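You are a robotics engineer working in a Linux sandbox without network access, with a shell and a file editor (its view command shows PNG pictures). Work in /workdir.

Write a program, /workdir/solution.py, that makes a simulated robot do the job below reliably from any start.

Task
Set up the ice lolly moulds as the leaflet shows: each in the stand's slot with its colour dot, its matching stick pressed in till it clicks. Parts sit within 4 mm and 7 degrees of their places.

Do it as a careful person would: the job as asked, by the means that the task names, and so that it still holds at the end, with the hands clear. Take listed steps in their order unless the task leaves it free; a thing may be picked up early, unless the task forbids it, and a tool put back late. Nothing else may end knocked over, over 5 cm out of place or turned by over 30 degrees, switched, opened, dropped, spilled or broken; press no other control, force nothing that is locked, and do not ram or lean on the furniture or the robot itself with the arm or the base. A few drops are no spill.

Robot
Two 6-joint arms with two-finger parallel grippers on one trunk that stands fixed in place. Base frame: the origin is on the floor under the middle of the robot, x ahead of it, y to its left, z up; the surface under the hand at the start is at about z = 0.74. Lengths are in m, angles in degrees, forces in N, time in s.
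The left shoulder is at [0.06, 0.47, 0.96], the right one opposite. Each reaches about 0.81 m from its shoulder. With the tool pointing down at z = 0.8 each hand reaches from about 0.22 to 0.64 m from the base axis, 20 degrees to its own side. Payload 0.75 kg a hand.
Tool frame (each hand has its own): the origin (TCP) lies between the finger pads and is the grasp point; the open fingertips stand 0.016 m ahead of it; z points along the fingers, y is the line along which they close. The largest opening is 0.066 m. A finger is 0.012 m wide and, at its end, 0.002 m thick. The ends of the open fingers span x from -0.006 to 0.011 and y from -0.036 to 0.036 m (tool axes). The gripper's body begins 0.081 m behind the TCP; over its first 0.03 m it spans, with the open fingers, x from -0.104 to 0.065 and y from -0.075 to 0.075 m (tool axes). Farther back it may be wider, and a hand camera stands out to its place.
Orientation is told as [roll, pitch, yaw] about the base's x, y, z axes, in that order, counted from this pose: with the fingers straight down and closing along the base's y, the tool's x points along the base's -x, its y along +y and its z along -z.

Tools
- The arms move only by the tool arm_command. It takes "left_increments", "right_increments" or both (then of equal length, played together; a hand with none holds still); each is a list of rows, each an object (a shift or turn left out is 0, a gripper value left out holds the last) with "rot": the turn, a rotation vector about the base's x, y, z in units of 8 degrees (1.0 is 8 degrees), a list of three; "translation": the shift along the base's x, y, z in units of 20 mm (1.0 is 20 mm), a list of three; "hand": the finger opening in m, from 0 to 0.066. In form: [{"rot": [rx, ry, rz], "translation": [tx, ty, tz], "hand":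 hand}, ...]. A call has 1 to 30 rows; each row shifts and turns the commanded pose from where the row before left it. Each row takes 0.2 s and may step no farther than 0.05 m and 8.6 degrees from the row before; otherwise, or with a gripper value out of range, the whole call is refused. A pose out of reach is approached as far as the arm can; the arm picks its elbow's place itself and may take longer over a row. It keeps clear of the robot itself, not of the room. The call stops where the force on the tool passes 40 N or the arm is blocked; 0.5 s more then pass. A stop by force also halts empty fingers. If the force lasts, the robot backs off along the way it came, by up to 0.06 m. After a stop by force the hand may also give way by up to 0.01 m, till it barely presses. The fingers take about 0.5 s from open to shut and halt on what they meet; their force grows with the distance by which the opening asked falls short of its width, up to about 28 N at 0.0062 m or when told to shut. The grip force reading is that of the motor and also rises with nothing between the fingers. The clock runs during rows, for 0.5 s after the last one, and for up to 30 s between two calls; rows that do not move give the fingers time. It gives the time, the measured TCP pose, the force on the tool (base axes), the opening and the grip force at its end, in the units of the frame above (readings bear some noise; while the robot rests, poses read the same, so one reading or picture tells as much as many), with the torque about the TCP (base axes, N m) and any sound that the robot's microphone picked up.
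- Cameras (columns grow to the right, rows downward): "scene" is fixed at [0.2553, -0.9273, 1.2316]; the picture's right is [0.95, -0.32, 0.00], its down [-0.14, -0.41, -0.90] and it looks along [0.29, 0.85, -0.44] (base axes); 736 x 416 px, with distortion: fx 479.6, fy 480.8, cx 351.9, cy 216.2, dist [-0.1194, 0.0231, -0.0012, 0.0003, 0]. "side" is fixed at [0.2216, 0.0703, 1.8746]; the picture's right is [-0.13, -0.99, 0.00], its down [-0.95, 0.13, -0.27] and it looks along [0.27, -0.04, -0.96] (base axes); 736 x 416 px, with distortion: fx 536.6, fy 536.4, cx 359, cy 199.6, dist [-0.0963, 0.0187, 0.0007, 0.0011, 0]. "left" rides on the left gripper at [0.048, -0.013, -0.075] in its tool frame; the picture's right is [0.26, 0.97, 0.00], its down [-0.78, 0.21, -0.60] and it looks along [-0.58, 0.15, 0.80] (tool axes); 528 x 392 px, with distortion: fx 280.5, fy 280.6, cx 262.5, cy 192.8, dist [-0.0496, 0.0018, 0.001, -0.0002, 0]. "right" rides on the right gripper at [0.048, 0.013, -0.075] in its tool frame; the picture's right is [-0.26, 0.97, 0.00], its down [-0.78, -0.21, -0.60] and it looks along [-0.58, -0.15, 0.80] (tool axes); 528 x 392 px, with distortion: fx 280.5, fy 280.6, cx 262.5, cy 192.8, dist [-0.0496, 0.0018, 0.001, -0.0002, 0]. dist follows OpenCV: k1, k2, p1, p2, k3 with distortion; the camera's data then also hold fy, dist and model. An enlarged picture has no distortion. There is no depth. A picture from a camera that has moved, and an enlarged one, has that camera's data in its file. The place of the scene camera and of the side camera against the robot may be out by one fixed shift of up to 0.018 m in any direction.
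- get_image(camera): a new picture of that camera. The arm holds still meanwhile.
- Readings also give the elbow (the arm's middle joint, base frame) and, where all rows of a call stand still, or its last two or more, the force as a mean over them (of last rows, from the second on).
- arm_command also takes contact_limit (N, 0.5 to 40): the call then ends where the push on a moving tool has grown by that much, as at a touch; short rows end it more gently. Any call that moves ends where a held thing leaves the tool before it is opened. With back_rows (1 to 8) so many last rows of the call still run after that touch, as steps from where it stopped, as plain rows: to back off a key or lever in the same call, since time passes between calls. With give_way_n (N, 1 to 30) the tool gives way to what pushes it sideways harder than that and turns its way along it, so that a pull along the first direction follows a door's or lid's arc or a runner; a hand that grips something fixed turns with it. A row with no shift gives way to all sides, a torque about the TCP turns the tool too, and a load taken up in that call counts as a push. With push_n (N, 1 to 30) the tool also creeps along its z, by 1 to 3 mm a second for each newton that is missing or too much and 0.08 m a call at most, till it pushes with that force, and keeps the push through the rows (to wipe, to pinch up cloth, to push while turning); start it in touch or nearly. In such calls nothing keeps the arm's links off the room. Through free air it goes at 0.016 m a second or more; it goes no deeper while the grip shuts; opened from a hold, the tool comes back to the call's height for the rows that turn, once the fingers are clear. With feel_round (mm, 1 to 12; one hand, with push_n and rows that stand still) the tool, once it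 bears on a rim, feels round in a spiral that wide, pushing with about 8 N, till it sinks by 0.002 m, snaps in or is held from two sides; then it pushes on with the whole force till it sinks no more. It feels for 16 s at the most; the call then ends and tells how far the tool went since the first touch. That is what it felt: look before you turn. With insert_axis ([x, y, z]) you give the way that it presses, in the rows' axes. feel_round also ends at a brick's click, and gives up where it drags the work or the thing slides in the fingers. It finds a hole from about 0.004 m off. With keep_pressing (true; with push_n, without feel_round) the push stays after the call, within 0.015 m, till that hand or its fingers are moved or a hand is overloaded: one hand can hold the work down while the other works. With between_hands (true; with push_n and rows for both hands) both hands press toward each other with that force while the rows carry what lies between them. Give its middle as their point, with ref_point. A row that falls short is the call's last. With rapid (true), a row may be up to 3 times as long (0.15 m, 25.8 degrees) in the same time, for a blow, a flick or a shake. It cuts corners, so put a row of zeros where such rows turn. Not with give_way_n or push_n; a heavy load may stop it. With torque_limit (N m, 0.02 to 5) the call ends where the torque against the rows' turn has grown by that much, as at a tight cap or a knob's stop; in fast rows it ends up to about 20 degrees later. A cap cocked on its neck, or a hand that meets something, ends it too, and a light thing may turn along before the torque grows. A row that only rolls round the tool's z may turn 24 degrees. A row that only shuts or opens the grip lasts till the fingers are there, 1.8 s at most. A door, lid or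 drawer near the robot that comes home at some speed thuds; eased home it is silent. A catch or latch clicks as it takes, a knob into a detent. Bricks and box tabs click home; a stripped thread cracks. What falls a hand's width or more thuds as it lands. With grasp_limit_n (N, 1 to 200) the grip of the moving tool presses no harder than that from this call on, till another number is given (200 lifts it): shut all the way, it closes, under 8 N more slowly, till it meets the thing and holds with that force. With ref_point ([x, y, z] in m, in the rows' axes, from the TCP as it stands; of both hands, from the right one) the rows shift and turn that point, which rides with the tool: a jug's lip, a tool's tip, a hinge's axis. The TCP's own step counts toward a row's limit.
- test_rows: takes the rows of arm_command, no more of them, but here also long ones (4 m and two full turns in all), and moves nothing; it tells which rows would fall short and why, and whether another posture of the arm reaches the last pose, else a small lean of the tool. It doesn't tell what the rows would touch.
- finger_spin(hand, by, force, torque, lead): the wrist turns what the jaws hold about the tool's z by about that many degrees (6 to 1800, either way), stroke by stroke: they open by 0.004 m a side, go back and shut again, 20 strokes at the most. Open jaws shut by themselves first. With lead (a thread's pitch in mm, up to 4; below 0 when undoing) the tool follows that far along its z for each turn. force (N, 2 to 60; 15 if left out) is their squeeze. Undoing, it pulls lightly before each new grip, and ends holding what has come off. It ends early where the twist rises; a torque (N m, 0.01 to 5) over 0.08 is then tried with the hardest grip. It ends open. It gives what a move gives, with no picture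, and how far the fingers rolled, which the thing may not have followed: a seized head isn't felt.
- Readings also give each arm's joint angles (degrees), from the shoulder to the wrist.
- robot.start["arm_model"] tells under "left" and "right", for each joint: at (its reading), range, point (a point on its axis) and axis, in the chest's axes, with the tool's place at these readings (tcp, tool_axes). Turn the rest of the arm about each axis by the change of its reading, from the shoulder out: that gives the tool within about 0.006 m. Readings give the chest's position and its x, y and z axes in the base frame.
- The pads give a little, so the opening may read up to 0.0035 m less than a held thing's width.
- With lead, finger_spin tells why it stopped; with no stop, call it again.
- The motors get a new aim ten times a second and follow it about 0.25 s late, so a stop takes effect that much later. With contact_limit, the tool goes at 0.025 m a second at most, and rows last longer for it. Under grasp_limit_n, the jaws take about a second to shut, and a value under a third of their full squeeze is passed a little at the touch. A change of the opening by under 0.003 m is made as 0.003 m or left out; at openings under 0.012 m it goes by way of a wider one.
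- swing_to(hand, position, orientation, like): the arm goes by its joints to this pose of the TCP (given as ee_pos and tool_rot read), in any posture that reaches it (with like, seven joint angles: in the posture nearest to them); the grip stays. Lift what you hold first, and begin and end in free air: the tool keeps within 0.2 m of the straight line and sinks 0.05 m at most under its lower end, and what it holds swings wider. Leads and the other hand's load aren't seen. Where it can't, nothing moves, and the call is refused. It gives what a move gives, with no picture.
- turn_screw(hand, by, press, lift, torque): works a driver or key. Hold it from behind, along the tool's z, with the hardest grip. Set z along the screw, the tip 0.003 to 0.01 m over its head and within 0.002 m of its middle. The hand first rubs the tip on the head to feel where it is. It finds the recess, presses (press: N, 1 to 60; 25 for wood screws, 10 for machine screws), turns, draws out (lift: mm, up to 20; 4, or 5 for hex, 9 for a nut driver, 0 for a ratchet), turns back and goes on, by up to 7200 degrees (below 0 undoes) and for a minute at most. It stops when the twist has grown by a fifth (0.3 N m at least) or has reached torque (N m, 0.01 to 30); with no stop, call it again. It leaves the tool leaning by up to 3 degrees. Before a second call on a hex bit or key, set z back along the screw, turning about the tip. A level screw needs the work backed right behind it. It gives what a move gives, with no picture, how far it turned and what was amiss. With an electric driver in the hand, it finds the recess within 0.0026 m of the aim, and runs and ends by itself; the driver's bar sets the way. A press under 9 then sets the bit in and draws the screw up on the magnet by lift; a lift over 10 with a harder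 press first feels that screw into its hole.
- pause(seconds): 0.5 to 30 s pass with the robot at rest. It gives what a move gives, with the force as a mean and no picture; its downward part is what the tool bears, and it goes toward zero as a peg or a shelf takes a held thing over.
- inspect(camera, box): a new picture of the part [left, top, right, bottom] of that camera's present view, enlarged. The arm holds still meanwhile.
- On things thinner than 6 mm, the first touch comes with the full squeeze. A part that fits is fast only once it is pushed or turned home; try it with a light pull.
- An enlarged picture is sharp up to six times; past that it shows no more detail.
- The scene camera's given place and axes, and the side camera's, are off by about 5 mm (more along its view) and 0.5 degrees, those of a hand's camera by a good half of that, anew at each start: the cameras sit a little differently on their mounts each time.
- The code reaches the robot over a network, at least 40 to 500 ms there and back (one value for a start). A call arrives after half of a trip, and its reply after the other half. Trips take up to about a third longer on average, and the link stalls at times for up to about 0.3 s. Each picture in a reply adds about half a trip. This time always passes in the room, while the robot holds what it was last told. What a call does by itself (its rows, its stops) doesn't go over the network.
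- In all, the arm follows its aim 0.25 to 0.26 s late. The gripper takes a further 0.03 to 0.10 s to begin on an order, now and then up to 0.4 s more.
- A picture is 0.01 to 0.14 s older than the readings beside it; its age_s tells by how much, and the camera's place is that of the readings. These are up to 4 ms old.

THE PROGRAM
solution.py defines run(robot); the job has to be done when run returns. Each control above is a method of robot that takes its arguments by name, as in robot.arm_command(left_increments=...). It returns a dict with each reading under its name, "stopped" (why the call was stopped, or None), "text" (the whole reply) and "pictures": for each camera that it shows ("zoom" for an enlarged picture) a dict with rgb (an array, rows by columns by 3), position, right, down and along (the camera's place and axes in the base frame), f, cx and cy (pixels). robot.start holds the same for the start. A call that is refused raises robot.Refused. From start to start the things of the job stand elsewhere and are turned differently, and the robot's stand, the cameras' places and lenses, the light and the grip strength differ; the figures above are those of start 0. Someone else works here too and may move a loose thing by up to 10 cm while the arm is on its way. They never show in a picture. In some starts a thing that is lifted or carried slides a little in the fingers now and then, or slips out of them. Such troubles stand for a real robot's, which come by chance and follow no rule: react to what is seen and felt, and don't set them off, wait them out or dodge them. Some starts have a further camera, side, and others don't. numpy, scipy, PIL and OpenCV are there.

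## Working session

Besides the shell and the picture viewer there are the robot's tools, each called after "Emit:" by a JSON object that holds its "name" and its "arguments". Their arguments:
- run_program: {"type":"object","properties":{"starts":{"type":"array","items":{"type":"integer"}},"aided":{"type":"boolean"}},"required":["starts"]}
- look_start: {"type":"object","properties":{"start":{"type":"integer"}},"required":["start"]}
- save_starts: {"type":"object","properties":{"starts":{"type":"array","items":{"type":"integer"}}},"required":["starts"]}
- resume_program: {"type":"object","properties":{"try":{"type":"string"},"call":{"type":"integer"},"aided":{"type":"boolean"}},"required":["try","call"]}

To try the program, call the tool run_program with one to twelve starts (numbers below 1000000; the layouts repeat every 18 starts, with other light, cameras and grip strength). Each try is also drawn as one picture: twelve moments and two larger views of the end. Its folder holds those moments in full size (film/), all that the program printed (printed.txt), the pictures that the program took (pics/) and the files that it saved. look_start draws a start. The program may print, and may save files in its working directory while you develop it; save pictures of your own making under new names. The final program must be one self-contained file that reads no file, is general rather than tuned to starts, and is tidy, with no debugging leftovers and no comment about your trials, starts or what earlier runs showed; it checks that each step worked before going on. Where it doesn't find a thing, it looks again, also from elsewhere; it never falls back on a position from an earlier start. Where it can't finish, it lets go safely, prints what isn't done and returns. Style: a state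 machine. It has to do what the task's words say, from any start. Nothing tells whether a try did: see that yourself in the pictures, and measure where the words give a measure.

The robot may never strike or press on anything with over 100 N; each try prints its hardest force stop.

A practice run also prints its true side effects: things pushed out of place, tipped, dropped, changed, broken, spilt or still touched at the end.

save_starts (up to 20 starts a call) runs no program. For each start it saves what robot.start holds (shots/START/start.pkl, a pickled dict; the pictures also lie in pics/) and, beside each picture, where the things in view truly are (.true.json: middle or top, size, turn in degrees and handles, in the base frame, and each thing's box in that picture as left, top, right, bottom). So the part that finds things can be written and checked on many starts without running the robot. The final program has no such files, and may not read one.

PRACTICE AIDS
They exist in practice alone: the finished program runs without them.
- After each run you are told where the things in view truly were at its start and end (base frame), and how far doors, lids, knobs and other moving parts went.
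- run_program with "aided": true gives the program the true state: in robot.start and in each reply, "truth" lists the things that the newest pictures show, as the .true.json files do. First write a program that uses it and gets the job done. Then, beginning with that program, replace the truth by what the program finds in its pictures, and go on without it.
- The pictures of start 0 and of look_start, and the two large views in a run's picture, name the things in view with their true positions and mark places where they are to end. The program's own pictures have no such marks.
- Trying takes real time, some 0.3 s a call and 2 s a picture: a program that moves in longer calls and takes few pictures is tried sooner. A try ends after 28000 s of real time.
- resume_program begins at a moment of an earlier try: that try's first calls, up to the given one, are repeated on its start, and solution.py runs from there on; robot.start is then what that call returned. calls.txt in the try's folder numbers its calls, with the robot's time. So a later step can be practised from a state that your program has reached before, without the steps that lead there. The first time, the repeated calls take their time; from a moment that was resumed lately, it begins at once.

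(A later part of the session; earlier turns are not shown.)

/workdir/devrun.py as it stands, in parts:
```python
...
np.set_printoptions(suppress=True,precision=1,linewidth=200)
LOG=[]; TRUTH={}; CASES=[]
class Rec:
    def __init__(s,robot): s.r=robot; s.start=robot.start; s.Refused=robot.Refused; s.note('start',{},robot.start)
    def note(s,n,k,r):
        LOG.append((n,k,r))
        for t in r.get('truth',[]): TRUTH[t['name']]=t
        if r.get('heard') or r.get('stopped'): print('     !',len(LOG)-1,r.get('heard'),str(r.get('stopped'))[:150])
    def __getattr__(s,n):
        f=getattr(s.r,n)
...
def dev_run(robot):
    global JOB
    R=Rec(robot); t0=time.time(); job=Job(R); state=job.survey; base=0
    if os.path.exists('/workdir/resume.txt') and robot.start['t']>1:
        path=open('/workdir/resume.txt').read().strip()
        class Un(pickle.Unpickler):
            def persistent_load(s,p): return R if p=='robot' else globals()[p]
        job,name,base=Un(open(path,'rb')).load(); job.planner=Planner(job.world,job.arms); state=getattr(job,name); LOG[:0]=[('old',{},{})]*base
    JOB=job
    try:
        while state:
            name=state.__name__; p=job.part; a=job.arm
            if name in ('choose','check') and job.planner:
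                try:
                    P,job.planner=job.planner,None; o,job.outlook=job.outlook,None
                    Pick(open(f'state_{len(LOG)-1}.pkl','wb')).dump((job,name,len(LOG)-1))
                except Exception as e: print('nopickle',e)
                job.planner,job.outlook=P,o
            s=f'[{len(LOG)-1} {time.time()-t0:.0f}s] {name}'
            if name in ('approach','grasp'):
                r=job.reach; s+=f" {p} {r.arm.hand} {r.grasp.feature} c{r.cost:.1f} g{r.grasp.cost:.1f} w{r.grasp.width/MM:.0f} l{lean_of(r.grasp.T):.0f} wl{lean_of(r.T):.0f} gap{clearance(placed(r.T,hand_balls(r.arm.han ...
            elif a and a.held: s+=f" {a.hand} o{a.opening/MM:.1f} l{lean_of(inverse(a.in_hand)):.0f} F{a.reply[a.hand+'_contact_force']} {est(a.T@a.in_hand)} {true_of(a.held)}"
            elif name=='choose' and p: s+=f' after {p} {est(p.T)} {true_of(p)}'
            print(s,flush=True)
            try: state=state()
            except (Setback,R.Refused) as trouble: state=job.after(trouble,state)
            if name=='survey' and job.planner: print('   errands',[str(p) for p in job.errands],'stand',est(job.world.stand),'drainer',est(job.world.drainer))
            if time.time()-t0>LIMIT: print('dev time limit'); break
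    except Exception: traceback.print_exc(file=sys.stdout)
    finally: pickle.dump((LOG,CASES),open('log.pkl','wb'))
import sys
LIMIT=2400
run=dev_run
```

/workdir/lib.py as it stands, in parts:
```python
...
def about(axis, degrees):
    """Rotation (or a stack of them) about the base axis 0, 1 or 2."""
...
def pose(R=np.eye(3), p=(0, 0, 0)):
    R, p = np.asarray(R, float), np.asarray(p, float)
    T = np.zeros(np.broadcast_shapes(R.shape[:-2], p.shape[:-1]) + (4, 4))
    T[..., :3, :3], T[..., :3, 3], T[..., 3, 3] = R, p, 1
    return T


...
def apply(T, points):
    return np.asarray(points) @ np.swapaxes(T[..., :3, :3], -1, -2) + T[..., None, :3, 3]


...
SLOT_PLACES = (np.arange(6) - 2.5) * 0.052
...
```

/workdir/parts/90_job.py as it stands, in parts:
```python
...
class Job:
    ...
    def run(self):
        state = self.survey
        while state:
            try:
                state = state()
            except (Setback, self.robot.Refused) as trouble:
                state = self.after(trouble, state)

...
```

```bash
cd /workdir; grep -v "stand_seen\|seen_in\|still_there\|recognised\|true rel" runs/022_start0/printed.txt | cut -c1-170 | head -170
```

```text
[0 0s] survey
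   errands [] stand [493, -52, 784] 0 -91 drainer [540, -352, 802] 0 0
[44 80s] choose
[44 81s] approach green mould left middle c11.7 g0.5 w44 l125 wl38 gap22 [701, 265, 753] 87 5 true [701, 262, 754] 87 180
[48 102s] grasp green mould left middle c11.7 g0.5 w44 l125 wl39 gap23 [701, 265, 754] 86 16 true [701, 262, 754] 87 180
[55 111s] carry left o43.7 l125 F[0.2, -0.4, -5.2] [704, 263, 804] 86 6 true [703, 261, 803] 88 176
[56 112s] set_down left o43.7 l127 F[0.2, -0.4, -5.2] [701, 263, 806] 88 12 true [703, 261, 803] 88 176
[61 125s] choose after green mould [370, 208, 755] 87 91 true [373, 208, 754] 87 -91
[61 126s] approach green mould left top c1.1 g0.0 w46 l45 wl42 gap19 [370, 208, 755] 87 91 true [373, 208, 754] 87 -91
[64 132s] grasp green mould left top c1.2 g0.0 w46 l45 wl44 gap20 [369, 208, 751] 89 89 true [373, 208, 754] 87 -91
[69 140s] carry left o45.1 l45 F[5.3, -1.8, -6.2] [367, 210, 801] 88 120 true [370, 210, 802] 87 -78
[70 140s] aim left o45.1 l45 F[5.3, -1.8, -6.2] [366, 209, 801] 87 113 true [370, 210, 802] 87 -78
[74 153s] insert left o45.1 l46 F[9.0, -5.3, -3.5] [491, 79, 827] 0 -90 true [493, 78, 827] 2 89
[81 162s] lower left o45.1 l46 F[-6.4, 4.1, 3.3] [494, 78, 812] 0 -90 true [496, 78, 812] 2 89
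[82 164s] release left o45.1 l46 F[-7.4, 3.8, 3.3] [493, 78, 785] 0 -90 true [495, 78, 785] 2 89
[85 168s] verify
[87 170s] choose after green mould [493, 79, 782] 1 -91 true [495, 77, 784] 0 89
[87 171s] approach red mould left top c0.5 g0.0 w46 l20 wl21 gap30 [460, 359, 783] 1 88 true [463, 357, 785] 0 -90
[90 178s] grasp red mould left top c0.5 g0.0 w46 l20 wl19 gap30 [460, 358, 785] 1 90 true [463, 357, 785] 0 -90
[97 187s] carry left o45.1 l20 F[0.1, -0.7, -5.1] [463, 359, 847] 1 90 true [467, 358, 847] 0 -89
[98 188s] aim left o45.1 l20 F[0.1, -0.7, -5.1] [464, 359, 847] 1 91 true [467, 358, 847] 0 -89
[101 195s] insert left o45.1 l20 F[-6.8, 8.0, 1.0] [494, 28, 831] 0 90 true [495, 27, 832] 0 -91
[107 204s] lower left o45.1 l20 F[-0.2, 0.2, 2.4] [492, 28, 811] 0 90 true [493, 27, 811] 0 -91
[108 207s] release left o45.1 l20 F[-0.2, 1.8, 6.9] [492, 26, 785] 0 90 true [493, 26, 785] 0 -90
[111 210s] verify
[113 213s] choose after red mould [492, 25, 783] 0 -90 true [493, 26, 784] 0 -90
[113 214s] approach blue mould left top c0.9 g0.0 w46 l30 wl30 gap30 [289, 107, 775] 1 -6 true [290, 108, 777] 0 174
[116 221s] grasp blue mould left top c0.9 g0.0 w46 l30 wl30 gap30 [288, 108, 776] 0 -6 true [290, 108, 777] 0 174
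[121 228s] carry left o45.1 l30 F[1.2, -0.2, -4.9] [289, 106, 838] 1 -6 true [292, 106, 840] 0 174
[122 229s] aim left o45.1 l30 F[1.2, -0.2, -4.9] [290, 106, 839] 1 -6 true [292, 106, 840] 0 174
[125 237s] insert left o45.1 l30 F[12.7, -11.8, -2.8] [491, -26, 829] 1 90 true [492, -27, 829] 1 -90
[132 246s] lower left o45.1 l30 F[1.7, -1.3, 2.1] [490, -24, 813] 1 90 true [492, -24, 813] 1 -90
[133 249s] release left o45.1 l30 F[-9.5, 8.8, 4.0] [490, -24, 784] 1 90 true [491, -25, 785] 0 -91
[136 253s] verify
[138 255s] choose after blue mould [490, -24, 784] 0 -90 true [491, -25, 784] 0 -91
[138 256s] approach yellow mould left top c8.2 g0.0 w46 l0 wl0 gap30 [546, 424, 776] 0 8 true [549, 421, 777] 0 -172
[141 262s] grasp yellow mould left top c8.2 g0.0 w46 l0 wl1 gap30 [546, 424, 779] 1 9 true [549, 421, 777] 0 -172
[148 270s] carry left o44.8 l0 F[0.8, -0.5, -3.8] [545, 425, 839] 1 8 true [549, 422, 838] 0 -172
[149 271s] set_down left o44.8 l0 F[0.8, -0.5, -3.8] [545, 425, 840] 1 9 true [549, 422, 838] 0 -172
[154 283s] choose after yellow mould [319, 71, 777] 0 -90 true [320, 72, 777] 0 90
[154 284s] approach yellow mould right top c0.1 g0.0 w46 l10 wl10 gap19 [319, 71, 777] 0 -90 true [320, 72, 777] 0 90
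[158 292s] grasp yellow mould right top c0.1 g0.0 w46 l10 wl10 gap19 [319, 71, 777] 0 -90 true [320, 72, 777] 0 90
[162 298s] carry right o44.8 l10 F[-0.2, 1.2, -4.4] [322, 70, 837] 0 -90 true [323, 72, 837] 0 89
[163 299s] aim right o44.8 l10 F[-0.2, 1.2, -4.4] [322, 71, 838] 0 -91 true [323, 72, 837] 0 89
[166 306s] insert right o44.8 l10 F[0.8, 1.4, 2.4] [494, -77, 830] 0 -90 true [493, -79, 829] 0 90
[173 315s] lower right o44.8 l10 F[1.2, 1.3, 2.1] [491, -77, 816] 0 -90 true [491, -78, 815] 0 89
[174 317s] release right o44.8 l10 F[1.2, 1.4, 3.0] [492, -76, 786] 0 -90 true [492, -78, 786] 0 89
[177 320s] verify
[179 322s] choose after yellow mould [492, -76, 784] 2 -90 true [492, -78, 784] 0 89
[179 323s] approach purple mould left top c8.1 g0.0 w46 l0 wl0 gap30 [563, 307, 784] 0 2 true [565, 305, 785] 0 1
[183 330s] grasp purple mould left top c8.1 g0.0 w46 l0 wl0 gap30 [562, 307, 786] 0 1 true [565, 305, 785] 0 1
[190 338s] carry left o44.8 l0 F[-0.6, -0.1, -4.3] [563, 308, 847] 0 1 true [567, 306, 846] 0 1
[191 339s] set_down left o44.8 l1 F[-0.6, -0.1, -4.3] [564, 309, 847] 1 1 true [567, 306, 846] 0 1
[196 350s] choose after purple mould [321, 2, 778] 0 -90 true [322, 3, 777] 0 -90
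[196 351s] approach purple mould right top c0.1 g0.0 w46 l0 wl0 gap21 [321, 2, 778] 0 -90 true [322, 3, 777] 0 -90
[200 359s] grasp purple mould right top c0.1 g0.0 w46 l0 wl1 gap21 [321, 2, 777] 1 -90 true [322, 3, 777] 0 -90
[206 366s] carry right o44.8 l0 F[0.7, 0.5, -4.2] [321, 2, 836] 0 -90 true [322, 2, 837] 1 -90
[207 367s] aim right o44.8 l1 F[0.7, 0.5, -4.2] [322, 1, 837] 1 -90 true [322, 2, 837] 1 -90
[210 374s] insert right o44.8 l1 F[12.6, 9.2, -1.1] [490, -129, 830] 0 -90 true [490, -131, 829] 0 -90
[216 381s] lower right o44.8 l1 F[-2.3, -1.5, 2.3] [490, -129, 811] 0 -90 true [489, -131, 811] 0 -91
[217 384s] release right o44.8 l1 F[2.7, 1.6, 8.0] [491, -129, 785] 0 -90 true [490, -130, 785] 0 -91
[220 388s] verify
[222 389s] choose after purple mould [491, -130, 784] 0 -90 true [490, -130, 784] 0 -90
[222 391s] approach orange mould left top c8.1 g0.0 w31 l0 wl2 gap30 [471, 240, 783] 2 44 true [474, 241, 785] 0 -135
[226 398s] grasp orange mould left top c8.1 g0.0 w31 l0 wl1 gap30 [472, 242, 785] 1 45 true [474, 241, 785] 0 -135
[233 405s] carry left o28.8 l0 F[1.0, -0.8, -4.4] [474, 242, 844] 1 45 true [476, 241, 845] 0 -136
[234 406s] set_down left o28.8 l1 F[1.0, -0.8, -4.4] [474, 242, 845] 0 45 true [476, 241, 845] 0 -136
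[239 415s] choose after orange mould [370, 1, 778] 0 45 true [371, 1, 777] 0 -136
[239 417s] approach orange mould right top c0.1 g0.0 w46 l0 wl0 gap30 [370, 1, 778] 0 45 true [371, 1, 777] 0 -136
[243 424s] grasp orange mould right top c0.1 g0.0 w46 l0 wl1 gap30 [371, 0, 777] 1 44 true [371, 1, 777] 0 -136
[250 431s] carry right o44.8 l0 F[0.4, 0.9, -5.0] [373, 1, 836] 1 44 true [374, 1, 837] 0 -136
[251 432s] aim right o44.8 l1 F[0.4, 0.9, -5.0] [374, 0, 837] 0 44 true [374, 1, 837] 0 -136
[254 438s] insert right o44.8 l1 F[10.2, 7.0, -1.6] [489, -181, 830] 0 90 true [488, -183, 830] 0 -91
[260 445s] lower right o44.8 l1 F[1.0, 0.2, 3.3] [491, -181, 813] 0 90 true [490, -183, 812] 0 -90
[261 446s] release right o44.8 l1 F[0.0, -0.6, 7.2] [492, -180, 785] 0 90 true [491, -182, 785] 0 -90
[264 450s] verify
[266 451s] choose after orange mould [492, -181, 784] 0 -90 true [491, -182, 784] 0 -90
[266 453s] approach green stick right blade c2.2 g0.0 w11 l75 wl22 gap16 [684, -424, 758] 97 27 true [681, -425, 759] 97 -148
[270 460s] grasp green stick right blade c2.1 g0.0 w11 l75 wl22 gap19 [684, -423, 761] 97 24 true [681, -425, 759] 97 -148
[276 467s] carry right o10.1 l75 F[1.9, 0.5, -4.3] [686, -422, 812] 98 21 true [683, -424, 811] 98 -148
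[277 468s] hand_over right o10.1 l75 F[1.9, 0.5, -4.3] [686, -423, 812] 98 29 true [683, -424, 811] 98 -148
[291 493s] carry left o20.7 l10 F[1.1, -0.7, 1.9] [309, 1, 865] 64 120 true [310, 0, 865] 65 -60
[292 493s] aim left o20.7 l10 F[1.1, -0.7, 1.9] [307, -1, 865] 64 119 true [310, 0, 865] 65 -60
[296 503s] insert left o20.7 l10 F[-11.6, 9.6, -2.0] [491, 77, 877] 0 90 true [493, 76, 876] 1 -91
[303 510s] press left o20.7 l10 F[2.7, -1.5, 6.8] [492, 78, 818] 0 90 true [494, 77, 818] 1 -91
     ! 305 snap None
[305 513s] release left o20.7 l10 F[0.7, 0.3, 15.5] [493, 78, 817] 0 90 true [494, 77, 817] 0 -91
[308 516s] verify
[310 518s] choose after green stick [492, 78, 817] 1 -89 true [494, 78, 817] 0 -91
[310 518s] approach red stick right blade c1.8 g0.0 w11 l115 wl7 gap30 [400, -210, 759] 108 129 true [398, -210, 760] 109 -54
[314 524s] grasp red stick right blade c1.8 g0.0 w11 l115 wl6 gap30 [400, -210, 760] 109 128 true [398, -210, 760] 109 -54
[321 532s] carry right o10.1 l115 F[1.3, 0.3, -3.6] [402, -206, 811] 110 126 true [400, -205, 811] 109 -55
[322 534s] hand_over right o10.1 l115 F[1.3, 0.3, -3.6] [402, -205, 812] 109 -54 true [400, -205, 812] 109 -55
[336 565s] carry left o9.0 l20 F[1.1, -4.3, 1.3] [312, -76, 872] 66 -108 true [313, -75, 870] 66 -107
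[337 566s] aim left o9.0 l20 F[1.1, -4.3, 1.3] [311, -77, 871] 66 -107 true [313, -75, 870] 66 -107
[342 580s] insert left o9.0 l20 F[-9.9, 12.9, -2.8] [492, 27, 879] 0 90 true [494, 26, 878] 0 89
[349 592s] press left o9.0 l20 F[0.7, -1.2, 2.4] [491, 25, 820] 0 90 true [493, 25, 820] 0 90
     ! 350 snap None
[350 594s] release left o9.0 l20 F[6.7, -10.0, 8.9] [491, 26, 817] 0 90 true [492, 25, 817] 0 90
[353 598s] verify
[367 613s] choose after red stick [491, 26, 817] 0 -89 true [493, 26, 817] 0 90
[367 614s] approach blue stick right blade c2.9 g0.0 w11 l100 wl1 gap30 [402, -445, 758] 101 -156 true [398, -445, 759] 97 22
[371 620s] grasp blue stick right blade c2.9 g0.0 w11 l100 wl2 gap30 [402, -445, 760] 98 -161 true [398, -445, 759] 97 22
[378 628s] carry right o10.1 l100 F[1.3, 0.1, -4.9] [403, -447, 812] 98 -162 true [400, -446, 810] 97 25
[379 628s] hand_over right o10.1 l99 F[1.3, 0.1, -4.9] [403, -447, 811] 97 -158 true [400, -446, 810] 97 24
[392 649s] carry left o21.0 l30 F[0.0, 0.2, -0.2] [307, 80, 871] 89 120 true [310, 80, 872] 89 -60
[393 649s] aim left o21.0 l31 F[0.0, 0.2, -0.2] [307, 79, 871] 88 119 true [310, 80, 872] 89 -60
[397 660s] insert left o19.9 l29 F[-12.3, 11.1, -1.7] [492, -22, 877] 0 90 true [494, -23, 876] 0 -91
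[404 668s] press left o19.9 l29 F[3.4, -3.0, 7.4] [490, -26, 818] 0 90 true [491, -27, 818] 1 -91
     ! 406 snap None
[406 671s] release left o19.9 l29 F[-6.6, 5.9, 10.4] [490, -25, 817] 0 90 true [491, -26, 817] 0 -91
[409 674s] verify
[411 675s] choose after blue stick [491, -26, 816] 1 -89 true [492, -26, 817] 0 -91
[411 676s] approach yellow stick right blade c9.2 g0.0 w11 l110 wl3 gap25 [442, -354, 767] 109 -170 true [440, -354, 768] 109 1
[415 682s] grasp yellow stick right blade c9.2 g0.0 w11 l110 wl1 gap26 [442, -354, 769] 109 -178 true [440, -354, 768] 109 1
[420 688s] carry right o10.1 l110 F[-0.4, 1.0, -4.9] [413, -354, 821] 109 -178 true [412, -354, 820] 108 1
[421 688s] set_down right o10.1 l109 F[-0.4, 1.0, -4.9] [413, -355, 821] 108 -179 true [412, -354, 820] 108 1
[426 697s] choose after yellow stick [321, -2, 759] 109 -60 true [320, 0, 760] 109 120
[426 697s] approach yellow stick left blade c1.1 g0.0 w11 l105 wl4 gap15 [321, -2, 759] 109 -60 true [320, 0, 760] 109 120
[430 703s] grasp yellow stick left blade c1.1 g0.0 w11 l110 wl2 gap21 [318, 0, 760] 109 -65 true [320, 0, 760] 109 120
[437 709s] carry left o10.1 l110 F[1.1, -1.0, -4.6] [319, -2, 813] 109 -64 true [321, -2, 813] 109 120
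[438 710s] hand_over left o10.1 l110 F[1.1, -1.0, -4.6] [320, -3, 814] 109 -62 true [321, -2, 813] 109 120
[451 728s] carry right o9.0 l10 F[0.2, 0.7, -0.8] [370, 78, 865] 62 -99 true [369, 77, 866] 64 82
[452 729s] aim right o9.0 l13 F[0.2, 0.7, -0.8] [369, 77, 865] 64 -99 true [369, 77, 866] 64 81
[457 743s] insert right o9.0 l13 F[-8.4, -7.9, -0.9] [492, -77, 879] 0 90 true [492, -78, 879] 1 -90
[462 749s] press right o9.0 l13 F[2.0, 1.4, 4.7] [492, -78, 818] 0 89 true [493, -79, 818] 1 -91
     ! 463 snap None
[463 750s] release right o9.0 l13 F[-5.7, -4.3, 7.5] [492, -77, 817] 0 89 true [492, -78, 817] 1 -91
[466 754s] verify
[468 756s] choose after yellow stick [492, -77, 817] 0 -91 true [492, -77, 817] 0 -91
[468 757s] approach purple stick right blade c11.3 g1.6 w11 l105 wl8 gap9 [582, -202, 759] 109 -141 true [580, -202, 760] 109 37
[471 761s] grasp purple stick right blade c10.7 g1.0 w11 l110 wl1 gap7 [581, -201, 761] 109 -143 true [580, -202, 760] 109 37
[478 768s] carry right o10.1 l110 F[0.1, 0.0, -4.6] [581, -200, 812] 109 -144 true [581, -201, 810] 109 37
[479 769s] set_down right o10.1 l110 F[0.1, 0.0, -4.6] [582, -201, 811] 109 -143 true [581, -201, 810] 109 37
[484 777s] choose after purple stick [370, 0, 761] 109 -90 true [371, 0, 760] 109 90
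[484 777s] approach purple stick left blade c0.9 g0.0 w11 l100 wl9 gap29 [370, 0, 761] 109 -90 true [371, 0, 760] 109 90
[488 783s] grasp purple stick left blade c0.9 g0.0 w11 l100 wl9 gap29 [369, 0, 761] 109 -91 true [371, 0, 760] 109 90
[492 788s] carry left o10.1 l100 F[0.6, -1.5, -4.7] [369, -1, 811] 109 -93 true [370, 0, 810] 107 89
[493 789s] hand_over left o10.1 l100 F[0.6, -1.5, -4.7] [369, -1, 810] 109 -92 true [370, 0, 810] 107 89
[504 807s] carry right o9.0 l0 F[1.5, 1.6, 0.7] [313, -2, 871] 39 -114 true [314, -1, 871] 40 66
[505 808s] aim right o9.0 l1 F[1.5, 1.6, 0.7] [313, -2, 870] 39 -114 true [314, -1, 872] 40 66
[509 818s] insert right o9.0 l3 F[-11.3, -8.8, -1.6] [490, -129, 879] 0 90 true [490, -129, 878] 3 -89
[516 827s] press right o9.0 l3 F[4.1, 2.9, 8.7] [491, -130, 820] 0 90 true [490, -130, 818] 3 -90
     ! 517 snap None
[517 828s] release right o9.0 l3 F[1.8, 0.7, 9.0] [492, -130, 820] 1 91 true [492, -130, 818] 3 -90
[520 833s] verify
[522 834s] choose after purple stick [491, -128, 817] 1 -91 true [491, -129, 817] 0 -91
[522 836s] approach orange stick right blade c11.0 g0.6 w11 l75 wl24 gap14 [682, -332, 761] 97 -16 true [679, -333, 759] 97 162
[525 843s] grasp orange stick right blade c11.2 g0.6 w11 l75 wl23 gap15 [681, -332, 761] 97 -26 true [679, -333, 759] 97 162
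[532 851s] carry right o10.1 l75 F[0.4, 0.1, -3.1] [683, -330, 814] 98 19 true [681, -333, 813] 97 163
[533 851s] set_down right o10.1 l73 F[0.4, 0.1, -3.1] [683, -331, 814] 96 0 true [680, -333, 813] 97 163
[539 864s] choose after orange stick [371, -70, 761] 109 89 true [372, -69, 760] 109 -92
[539 864s] approach orange stick left blade c1.0 g0.0 w11 l120 wl11 gap28 [371, -70, 761] 109 89 true [372, -69, 760] 109 -92
[543 871s] grasp orange stick left blade c1.0 g0.0 w11 l120 wl11 gap26 [371, -69, 760] 109 89 true [372, -69, 760] 109 -92
[550 878s] carry left o10.1 l120 F[-0.8, 1.5, -4.0] [374, -69, 813] 109 88 true [375, -70, 815] 109 -93
[551 878s] hand_over left o10.1 l120 F[-0.8, 1.5, -4.0] [375, -70, 815] 109 87 true [375, -70, 815] 109 -93
[564 899s] carry right o9.0 l0 F[-3.4, -1.8, 0.7] [314, 3, 870] 65 -166 true [315, 4, 869] 65 14
[565 900s] aim right o9.0 l1 F[-3.4, -1.8, 0.7] [315, 2, 869] 65 -165 true [315, 4, 869] 65 14
[569 910s] insert right o9.0 l1 F[-9.3, -6.5, -1.8] [493, -181, 877] 0 -89 true [493, -182, 876] 1 91
[576 918s] press right o9.0 l2 F[1.5, 0.9, 5.2] [492, -181, 821] 0 -89 true [491, -182, 818] 2 91
     ! 577 snap None
[577 920s] release right o9.0 l2 F[2.0, 1.7, 10.1] [492, -181, 820] 0 -89 true [492, -182, 817] 1 91
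[580 923s] verify
[582 925s] choose after orange stick [492, -181, 816] 1 -89 true [491, -181, 817] 0 91
[582 925s] check
[596 946s] finish
[597 948s] report
All six moulds and sticks are in place.
```

View /workdir/runs/022_start0/film.png

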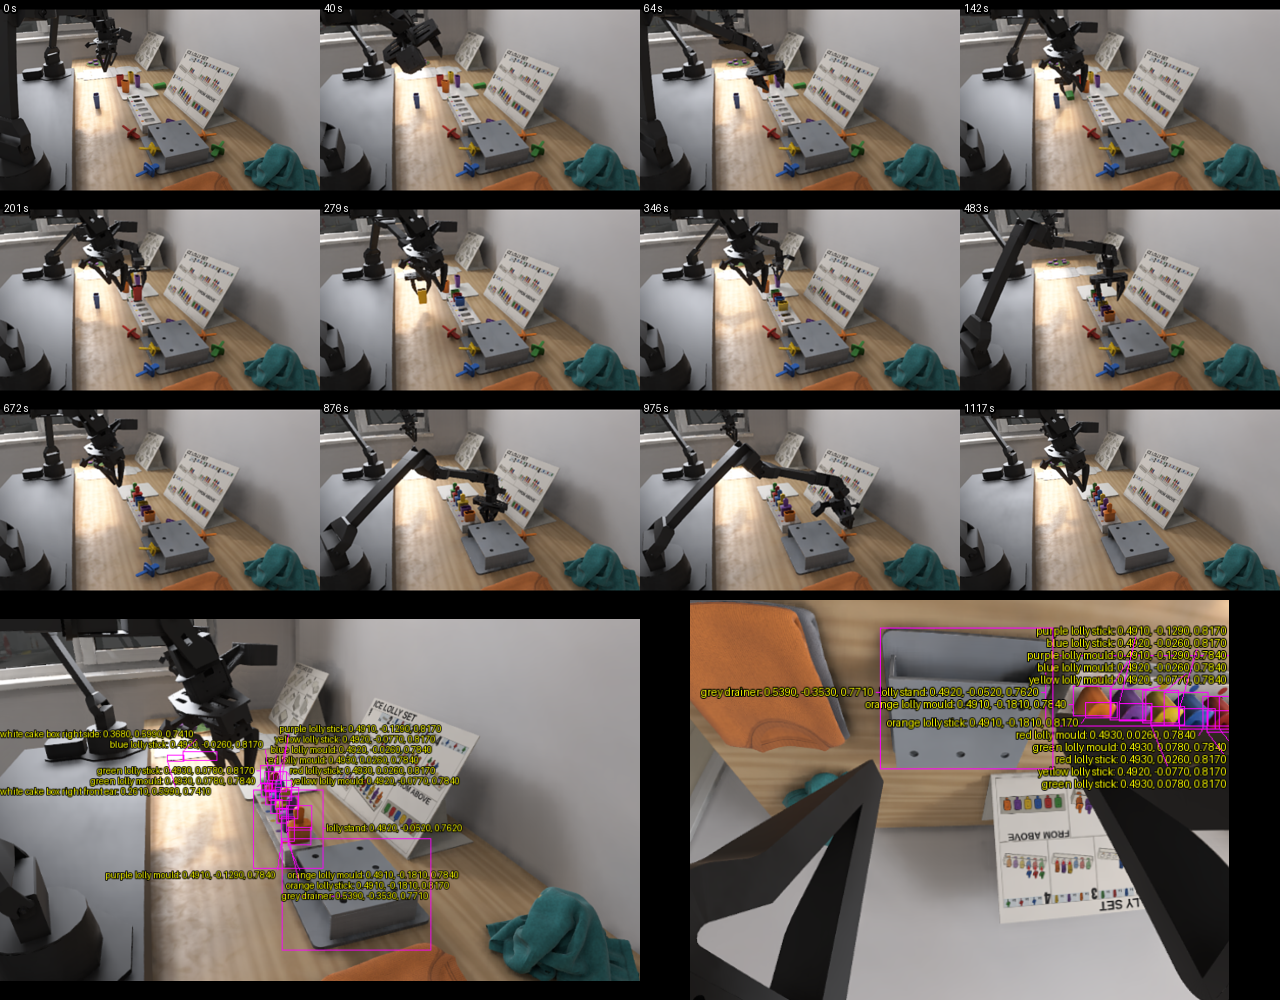

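```bash
cd /workdir; ls -la runs/022_start0 | grep -v state_ ; du -sh runs; df -h . | tail -1; cat build.py; sed -n '/\[353 /,/\[367 /p' runs/022_start0/printed.txt | cut -c1-150; grep -c " NO " runs/022_start0/printed.txt; grep " NO " runs/022_start0/printed.txt | cut -c1-120
```

```text
total 438788
drwxr-xr-x  4 agent agent      4096 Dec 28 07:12 .
drwxr-xr-x 43 agent agent      4096 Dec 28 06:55 ..
-rw-r--r--  1 agent agent     13912 Jan  1  1970 calls.txt
drwxr-xr-x  2 agent agent      4096 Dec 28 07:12 film
-rw-r--r--  1 agent agent   1482322 Jan  1  1970 film.png
-rw-r--r--  1 agent agent 107742521 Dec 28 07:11 log.pkl
drwxr-xr-x  2 agent agent     12288 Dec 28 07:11 pics
-rw-r--r--  1 agent agent     38573 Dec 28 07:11 printed.txt
-rw-r--r--  1 agent agent    119773 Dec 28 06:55 solution.py
2.1G	runs
/dev/vda        252G  3.7G   78G   5% /
import glob,sys
src=''.join(open(f).read() for f in sorted(glob.glob('/workdir/parts/*.py')))
open('/workdir/lib.py','w').write(src)
if len(sys.argv)>1:
    open('/workdir/solution.py','w').write(src+''.join('\n\n'+open(f).read() for f in sys.argv[1:] if f!='final'))
[353 598s] verify
     stand_seen #355 NO s0.00 n27 L0 fits1  
     stand_seen #361 ok s0.00 n111 L0 fits1 [-0.2  0.2  0.5 -0.  -0.  -0. ] 
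     seen_in_slot #367 ok s0.92 n83 L166 fits1 [ 0.6 -1.1  0.3 -0.   0.1 -1.2] 
     seen_in_slot #367 ok s0.95 n92 L200 fits1 [ 0.4 -1.   0.2 -0.3  0.1  0.3] 
     seen_in_slot #367 ok s0.91 n65 L195 fits1 [-0.1 -1.3  0.4  0.   0.   0.9] 
[367 613s] choose after red stick [491, 26, 817] 0 -89 true [493, 26, 817] 0 90
1
     stand_seen #355 NO s0.00 n27 L0 fits1  
```

```bash
cd /workdir; python - <<'E'
s=open('devrun.py').read()
s=s.replace("LOG=[]; TRUTH={}; CASES=[]","""LOG=[]; TRUTH={}; CASES=[]
import builtins
_trace=[]
def print(*a,**k):
    if not _trace: _trace.append(open('trace.txt','w'))
    t=' '.join(str(x) for x in a); _trace[0].write(t+'\\n'); _trace[0].flush()
    if t[:1] not in ' [': builtins.print(f'#{len(LOG)-1}',t[:200],flush=True)""")
s=s.replace("except Exception: traceback.print_exc(file=sys.stdout)","except Exception: print(' ',traceback.format_exc()); print('CRASH',traceback.format_exc()[-150:])")
s=s.replace("    finally: pickle","""    finally:
        st=TRUTH.get('lolly stand')
        if st and job.world.order:
            out=[]
            for p in job.world.parts.values():
                t=TRUTH.get(f'{p.colour} lolly {p.kind}')
                g=apply(pose(about(2,st['yaw']),np.array(st['centre'])+[0,0,.022+(.0325 if p.kind=='stick' else 0)]),np.array([[SLOT_PLACES[job.world.order.index(p.colour)],0,0]]))[0]
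                out.append(f"{p.colour[0]}{p.kind[0]} "+(f"{np.linalg.norm(t['centre']-g)*1e3:.0f}/{t['tilt']:.0f}" if t else '?'))
            print('END',f'{time.time()-t0:.0f}s',' '.join(out))
        pickle""")
s=s.replace("LIMIT=2400","LIMIT=2700")
open('devrun.py','w').write(s)
s=open('parts/90_job.py').read()
s=s.replace("except (Setback, self.robot.Refused) as trouble:","except (Setback, self.robot.Refused, ValueError, np.linalg.LinAlgError) as trouble:")
open('parts/90_job.py','w').write(s)
E
tail -22 devrun.py; python build.py devrun.py; python -c "import solution"
```

```text
                r=job.reach; s+=f" {p} {r.arm.hand} {r.grasp.feature} c{r.cost:.1f} g{r.grasp.cost:.1f} w{r.grasp.width/MM:.0f} l{lean_of(r.grasp.T):.0f} wl{lean_of(r.T):.0f} gap{clearance(placed(r.T,hand_balls(r.arm.hand,r.opening)),job.world.boxes(p),0)/MM:.0f} {est(p.T)} {true_of(p)}"
            elif a and a.held: s+=f" {a.hand} o{a.opening/MM:.1f} l{lean_of(inverse(a.in_hand)):.0f} F{a.reply[a.hand+'_contact_force']} {est(a.T@a.in_hand)} {true_of(a.held)}"
            elif name=='choose' and p: s+=f' after {p} {est(p.T)} {true_of(p)}'
            print(s,flush=True)
            try: state=state()
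            except (Setback,R.Refused) as trouble: state=job.after(trouble,state)
            if name=='survey' and job.planner: print('   errands',[str(p) for p in job.errands],'stand',est(job.world.stand),'drainer',est(job.world.drainer))
            if time.time()-t0>LIMIT: print('dev time limit'); break
    except Exception: print(' ',traceback.format_exc()); print('CRASH',traceback.format_exc()[-150:])
    finally:
        st=TRUTH.get('lolly stand')
        if st and job.world.order:
            out=[]
            for p in job.world.parts.values():
                t=TRUTH.get(f'{p.colour} lolly {p.kind}')
                g=apply(pose(about(2,st['yaw']),np.array(st['centre'])+[0,0,.022+(.0325 if p.kind=='stick' else 0)]),np.array([[SLOT_PLACES[job.world.order.index(p.colour)],0,0]]))[0]
                out.append(f"{p.colour[0]}{p.kind[0]} "+(f"{np.linalg.norm(t['centre']-g)*1e3:.0f}/{t['tilt']:.0f}" if t else '?'))
            print('END',f'{time.time()-t0:.0f}s',' '.join(out))
        pickle.dump((LOG,CASES),open('log.pkl','wb'))
import sys
LIMIT=2700
run=dev_run
```

Emit:
{"name": "run_program", "arguments": {"starts": [1,2,3], "aided": true}}

```text
start 1: the program ran to its end; ended at 990 s after 510 calls; force stops 0; side effects: none; picture: runs/023_start1/film.png
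truly, at the start (base frame, m): lolly stand middle [0.481, 0.05, 0.762], turned -92.0 degrees; red lolly mould middle [0.578, 0.437, 0.785], turned -39.0 degrees; orange lolly mould middle [0.447, 0.343, 0.785], turned 60.0 degrees; yellow lolly mould middle [0.596, 0.264, 0.785], turned -24.0 degrees; green lolly mould middle [0.628, 0.544, 0.777], turned -109.0 degrees; blue lolly mould middle [0.373, 0.202, 0.777], turned -138.0 degrees; purple lolly mould middle [0.744, 0.35, 0.777], turned 133.0 degrees; red lolly stick middle [0.422, -0.175, 0.768], turned 83.0 degrees; orange lolly stick middle [0.386, -0.267, 0.759], turned 14.0 degrees; yellow lolly stick middle [0.668, -0.257, 0.759], turned 149.0 degrees; green lolly stick middle [0.628, -0.376, 0.76], turned -97.0 degrees; blue lolly stick middle [0.499, -0.396, 0.768], turned -86.0 degrees; purple lolly stick middle [0.604, -0.117, 0.764], turned 34.0 degrees; grey drainer middle [0.527, -0.251, 0.771], turned -88.0 degrees; square white board middle [0.532, 0.352, 0.744], turned -87.0 degrees; folded orange t-shirt middle [0.505, -0.525, 0.771], turned -89.0 degrees
truly, at the end (base frame, m): lolly stand middle [0.479, 0.05, 0.762], turned -93.0 degrees; red lolly mould middle [0.483, 0.129, 0.784], turned -92.0 degrees; orange lolly mould middle [0.473, -0.079, 0.784], turned 87.0 degrees; yellow lolly mould middle [0.479, 0.024, 0.784], turned -92.0 degrees; green lolly mould middle [0.485, 0.18, 0.784], turned -93.0 degrees; blue lolly mould middle [0.48, 0.077, 0.784], turned -93.0 degrees; purple lolly mould middle [0.475, -0.027, 0.784], turned 87.0 degrees; red lolly stick middle [0.483, 0.129, 0.817], turned -92.0 degrees; orange lolly stick middle [0.473, -0.079, 0.817], turned 88.0 degrees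; yellow lolly stick middle [0.479, 0.024, 0.817], turned 88.0 degrees; green lolly stick middle [0.485, 0.18, 0.817], turned -94.0 degrees; blue lolly stick middle [0.48, 0.077, 0.817], turned 88.0 degrees; purple lolly stick middle [0.475, -0.027, 0.817], turned -93.0 degrees; folded orange t-shirt middle [0.505, -0.525, 0.771], turned -89.0 degrees; folded grey t-shirt middle [0.515, -0.52, 0.75], turned -91.0 degrees; square white board middle [0.532, 0.352, 0.744], turned -87.0 degrees
truly, parts that move: white cake box right side turns from 90 (shut) to 0 (open) degrees: -0 at the start, -0 to -0 on the way, -0 at the end; white cake box right front ear turns from 90 (shut) to 0 (open) degrees: -0 at the start, -0 to -0 on the way, -0 at the end; white cake box right lid wing turns from 90 (shut) to 0 (open) degrees: 0 at the start, 0 to 0 on the way, 0 at the end; white cake box right back ear turns from 90 (shut) to 0 (open) degrees: 0 at the start, 0 to 0 on the way, 0 at the end
#510 All six moulds and sticks are in place.
#510 END 784s gm 1/0 rm 1/0 bm 1/0 ym 1/0 pm 1/0 om 1/0 gs 1/0 rs 1/0 bs 1/0 ys 1/0 ps 1/0 os 1/0

start 2: the program ran to its end; ended at 1005 s after 584 calls; force stops 0; side effects: none; picture: runs/023_start2/film.png
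truly, at the start (base frame, m): lolly stand middle [0.495, 0.05, 0.762], turned -90.0 degrees; red lolly mould middle [0.514, 0.304, 0.785], turned 66.0 degrees; orange lolly mould middle [0.307, 0.369, 0.777], turned -68.0 degrees; yellow lolly mould middle [0.596, 0.325, 0.785], turned 51.0 degrees; green lolly mould middle [0.635, 0.406, 0.785], turned 151.0 degrees; blue lolly mould middle [0.567, 0.546, 0.777], turned 99.0 degrees; purple lolly mould middle [0.568, 0.203, 0.777], turned -4.0 degrees; red lolly stick middle [0.688, -0.285, 0.76], turned -75.0 degrees; orange lolly stick middle [0.407, -0.284, 0.76], turned 139.0 degrees; yellow lolly stick middle [0.663, -0.383, 0.759], turned 168.0 degrees; green lolly stick middle [0.414, -0.196, 0.759], turned 0.0 degrees; blue lolly stick middle [0.628, -0.111, 0.759], turned -49.0 degrees; purple lolly stick middle [0.537, -0.389, 0.76], turned 171.0 degrees; grey drainer middle [0.542, -0.252, 0.771], turned -94.0 degrees; folded orange t-shirt middle [0.484, -0.523, 0.771], turned -92.0 degrees; square white board middle [0.545, 0.35, 0.744], turned -90.0 degrees
truly, at the end (base frame, m): lolly stand middle [0.495, 0.048, 0.762], turned -91.0 degrees; red lolly mould middle [0.496, 0.127, 0.784], turned -90.0 degrees; orange lolly mould middle [0.493, -0.082, 0.784], turned -90.0 degrees; yellow lolly mould middle [0.494, 0.022, 0.784], turned -91.0 degrees; green lolly mould middle [0.497, 0.179, 0.784], turned 89.0 degrees; blue lolly mould middle [0.496, 0.074, 0.784], turned -91.0 degrees; purple lolly mould middle [0.494, -0.03, 0.784], turned -91.0 degrees; red lolly stick middle [0.496, 0.127, 0.817], turned -90.0 degrees; orange lolly stick middle [0.493, -0.082, 0.817], turned -91.0 degrees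; yellow lolly stick middle [0.494, 0.022, 0.817], turned -91.0 degrees; green lolly stick middle [0.497, 0.179, 0.817], turned -91.0 degrees; blue lolly stick middle [0.496, 0.074, 0.817], turned -90.0 degrees; purple lolly stick middle [0.494, -0.03, 0.817], turned -91.0 degrees; folded orange t-shirt middle [0.484, -0.523, 0.771], turned -92.0 degrees; folded grey t-shirt middle [0.494, -0.523, 0.75], turned -95.0 degrees; square white board middle [0.545, 0.35, 0.744], turned -90.0 degrees
truly, parts that move: white cake box right side turns from 90 (shut) to 0 (open) degrees: -0 at the start, -0 to -0 on the way, -0 at the end; white cake box right front ear turns from 90 (shut) to 0 (open) degrees: -0 at the start, -0 to -0 on the way, -0 at the end; white cake box right lid wing turns from 90 (shut) to 0 (open) degrees: 0 at the start, 0 to 0 on the way, 0 at the end; white cake box right back ear turns from 90 (shut) to 0 (open) degrees: 0 at the start, 0 to 0 on the way, 0 at the end
#316 blue stick, hand_over: the taking hand does not see it
#494 green stick, straighten: the fingers have not got it
#512 green stick, straighten: the fingers have not got it
#530 green stick, straighten: the fingers have not got it
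#548 green stick, straighten: the fingers have not got it
#566 green stick, straighten: the fingers have not got it
#584 All six moulds and sticks are in place.
#584 END 823s gm 1/0 rm 1/0 bm 1/0 ym 1/0 pm 0/0 om 0/0 gs 1/0 rs 1/0 bs 1/0 ys 1/0 ps 1/0 os 1/0

start 3: the program ran to its end; ended at 1493 s after 812 calls; force stops 0; side effects: none; picture: runs/023_start3/film.png
truly, at the start (base frame, m): lolly stand middle [0.495, 0.05, 0.762], turned -90.0 degrees; red lolly mould middle [0.439, 0.535, 0.777], turned 100.0 degrees; orange lolly mould middle [0.371, 0.342, 0.754], turned -162.0 degrees; yellow lolly mould middle [0.623, 0.359, 0.785], turned 107.0 degrees; green lolly mould middle [0.576, 0.211, 0.777], turned 105.0 degrees; blue lolly mould middle [0.689, 0.5, 0.777], turned -170.0 degrees; purple lolly mould middle [0.382, 0.259, 0.754], turned 172.0 degrees; red lolly stick middle [0.439, -0.188, 0.768], turned -110.0 degrees; orange lolly stick middle [0.438, -0.39, 0.758], turned 91.0 degrees; yellow lolly stick middle [0.578, -0.048, 0.767], turned -3.0 degrees; green lolly stick middle [0.652, -0.276, 0.768], turned -149.0 degrees; blue lolly stick middle [0.459, -0.258, 0.768], turned 31.0 degrees; purple lolly stick middle [0.521, -0.359, 0.803], turned -29.0 degrees; square white board middle [0.545, 0.35, 0.744], turned -90.0 degrees
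truly, at the end (base frame, m): lolly stand middle [0.496, 0.051, 0.762], turned -91.0 degrees; red lolly mould middle [0.498, 0.129, 0.784], turned 89.0 degrees; orange lolly mould middle [0.493, -0.078, 0.784], turned 89.0 degrees; yellow lolly mould middle [0.497, 0.025, 0.784], turned 89.0 degrees; green lolly mould middle [0.499, 0.18, 0.784], turned 89.0 degrees; blue lolly mould middle [0.497, 0.077, 0.784], turned 89.0 degrees; purple lolly mould middle [0.495, -0.027, 0.784], turned 89.0 degrees; red lolly stick middle [0.498, 0.129, 0.817], turned 89.0 degrees; orange lolly stick middle [0.493, -0.078, 0.817], turned -91.0 degrees; yellow lolly stick middle [0.497, 0.025, 0.817], turned 89.0 degrees; green lolly stick middle [0.499, 0.18, 0.817], turned 89.0 degrees; blue lolly stick middle [0.497, 0.077, 0.817], turned -90.0 degrees; purple lolly stick middle [0.495, -0.027, 0.817], turned -91.0 degrees; folded orange t-shirt middle [0.505, -0.525, 0.771], turned -89.0 degrees; folded grey t-shirt middle [0.515, -0.521, 0.75], turned -91.0 degrees; square white board middle [0.545, 0.35, 0.744], turned -90.0 degrees
truly, parts that move: white cake box right side turns from 90 (shut) to 0 (open) degrees: -0 at the start, -0 to -0 on the way, -0 at the end; white cake box right front ear turns from 90 (shut) to 0 (open) degrees: -0 at the start, -0 to -0 on the way, -0 at the end; white cake box right back ear turns from 90 (shut) to 0 (open) degrees: 0 at the start, 0 to 0 on the way, 0 at the end; white cake box right lid wing turns from 90 (shut) to 0 (open) degrees: 0 at the start, 0 to 0 on the way, 0 at the end
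#389 orange mould, insert: it does not go in
#446 green stick, approach: it does not lie as expected
#686 orange stick, approach: it does not lie as expected
#696 orange stick, approach: it does not lie as expected
#812 All six moulds and sticks are in place.
#812 END 1171s gm 1/0 rm 1/0 bm 1/0 ym 1/0 pm 0/0 om 1/0 gs 1/0 rs 1/0 bs 1/0 ys 2/0 ps 1/0 os 1/0
```

```bash
cd /workdir; sed -n '/\[30[0-9] .*hand_over/,/\[33[0-9] .*aim/p' runs/023_start2/trace.txt | cut -c1-160 | head -24; echo; sed -n '/\] check/,$p' runs/023_start2/trace.txt | cut -c1-160 | head -40
```

```text
[479 687s] check
     stand_seen #486 ok s0.00 n65 L0 fits1 [-0.3  0.5 -0.2  0.  -0.  -0. ] 
     seen_in_slot #486 ok s0.71 n47 L194 fits1 [ 2.  -6.6 -1.7  6.2  1.5  1.4] 
     stand_seen #486 ok s0.00 n111 L0 fits1 [ 0.2 -0.6  0.2 -0.1 -0.   0.1] 
     seen_in_slot #486 NO s0.40 n31 L164 fits1  
     stand_seen #486 ok s0.00 n54 L0 fits1 [-0.1 -0.3 -0.5 -0.   0.1 -0.1] 
     seen_in_slot #486 NO s0.30 n44 L198 fits1  
[486 696s] straighten
     stand_seen #488 ok s0.00 n66 L0 fits1 [-0.3  0.9  0.4  0.  -0.   0.1] 
     seen_in_slot #488 ok s0.82 n94 L202 fits1 [ 0.6 -9.7 -0.6  7.8 -0.4 -0.4] 
green stick, straighten: the fingers have not got it
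[494 708s] recover
[498 713s] choose after green stick [498, 170, 816] 8 -91 true [495, 170, 818] 13 -91
[498 713s] check
     stand_seen #504 ok s0.00 n61 L0 fits1 [ 0.4  0.  -0.1  0.  -0.  -0.1] 
     seen_in_slot #504 NO s0.63 n31 L153 fits1  
     stand_seen #504 ok s0.00 n99 L0 fits1 [-0.1 -0.4  0.  -0.  -0.  -0. ] 
     seen_in_slot #504 ok s0.92 n86 L193 fits1 [ 2.3 -8.3 -0.  12.4  2.  -1.1] 
     stand_seen #504 ok s0.00 n63 L0 fits1 [-0.2  0.   0.1  0.   0.1 -0.1] 
     seen_in_slot #504 ok s0.85 n92 L197 fits1 [ 0.1 -8.7  1.1 12.4 -0.6 -1. ] 
[504 719s] straighten
     stand_seen #506 ok s0.00 n37 L0 fits1 [-0.3  0.5 -0.1  0.  -0.1 -0. ] 
     seen_in_slot #506 ok s0.91 n123 L217 fits1 [-0.2 -9.   1.6  9.2  0.7  0.2] 
green stick, straighten: the fingers have not got it
[512 730s] recover
[516 734s] choose after green stick [497, 170, 818] 9 -90 true [495, 170, 818] 13 -91
[516 734s] check
     stand_seen #522 ok s0.00 n63 L0 fits1 [ 0.8  0.1 -0.1  0.   0.   0. ] 
     seen_in_slot #522 ok s0.66 n30 L152 fits1 [ 1.6 -6.4 -1.4  6.1  1.6 -0.1] 
     stand_seen #522 ok s0.00 n98 L0 fits1 [-0.2 -0.5  0.4 -0.  -0.   0. ] 
     seen_in_slot #522 ok s0.91 n95 L197 fits1 [-0.1 -8.4  0.5 11.9 -0.6 -0.8] 
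     stand_seen #522 ok s0.00 n63 L0 fits1 [ 0.2 -0.2 -0.2 -0.   0.1 -0.1] 
     seen_in_slot #522 ok s0.80 n90 L197 fits1 [-0.2 -8.7  0.9 11.9 -0.8 -0.8] 
[522 740s] straighten
     stand_seen #524 ok s0.00 n36 L0 fits1 [-0.3  0.5 -0.2  0.  -0.1  0.1] 
     seen_in_slot #524 ok s0.91 n135 L212 fits1 [-0.4 -9.   0.9  7.4 -1.7  0.2] 
green stick, straighten: the fingers have not got it
[530 752s] recover
[534 757s] choose after green stick [497, 170, 817] 8 -90 true [496, 173, 818] 10 -91
[534 757s] check
```

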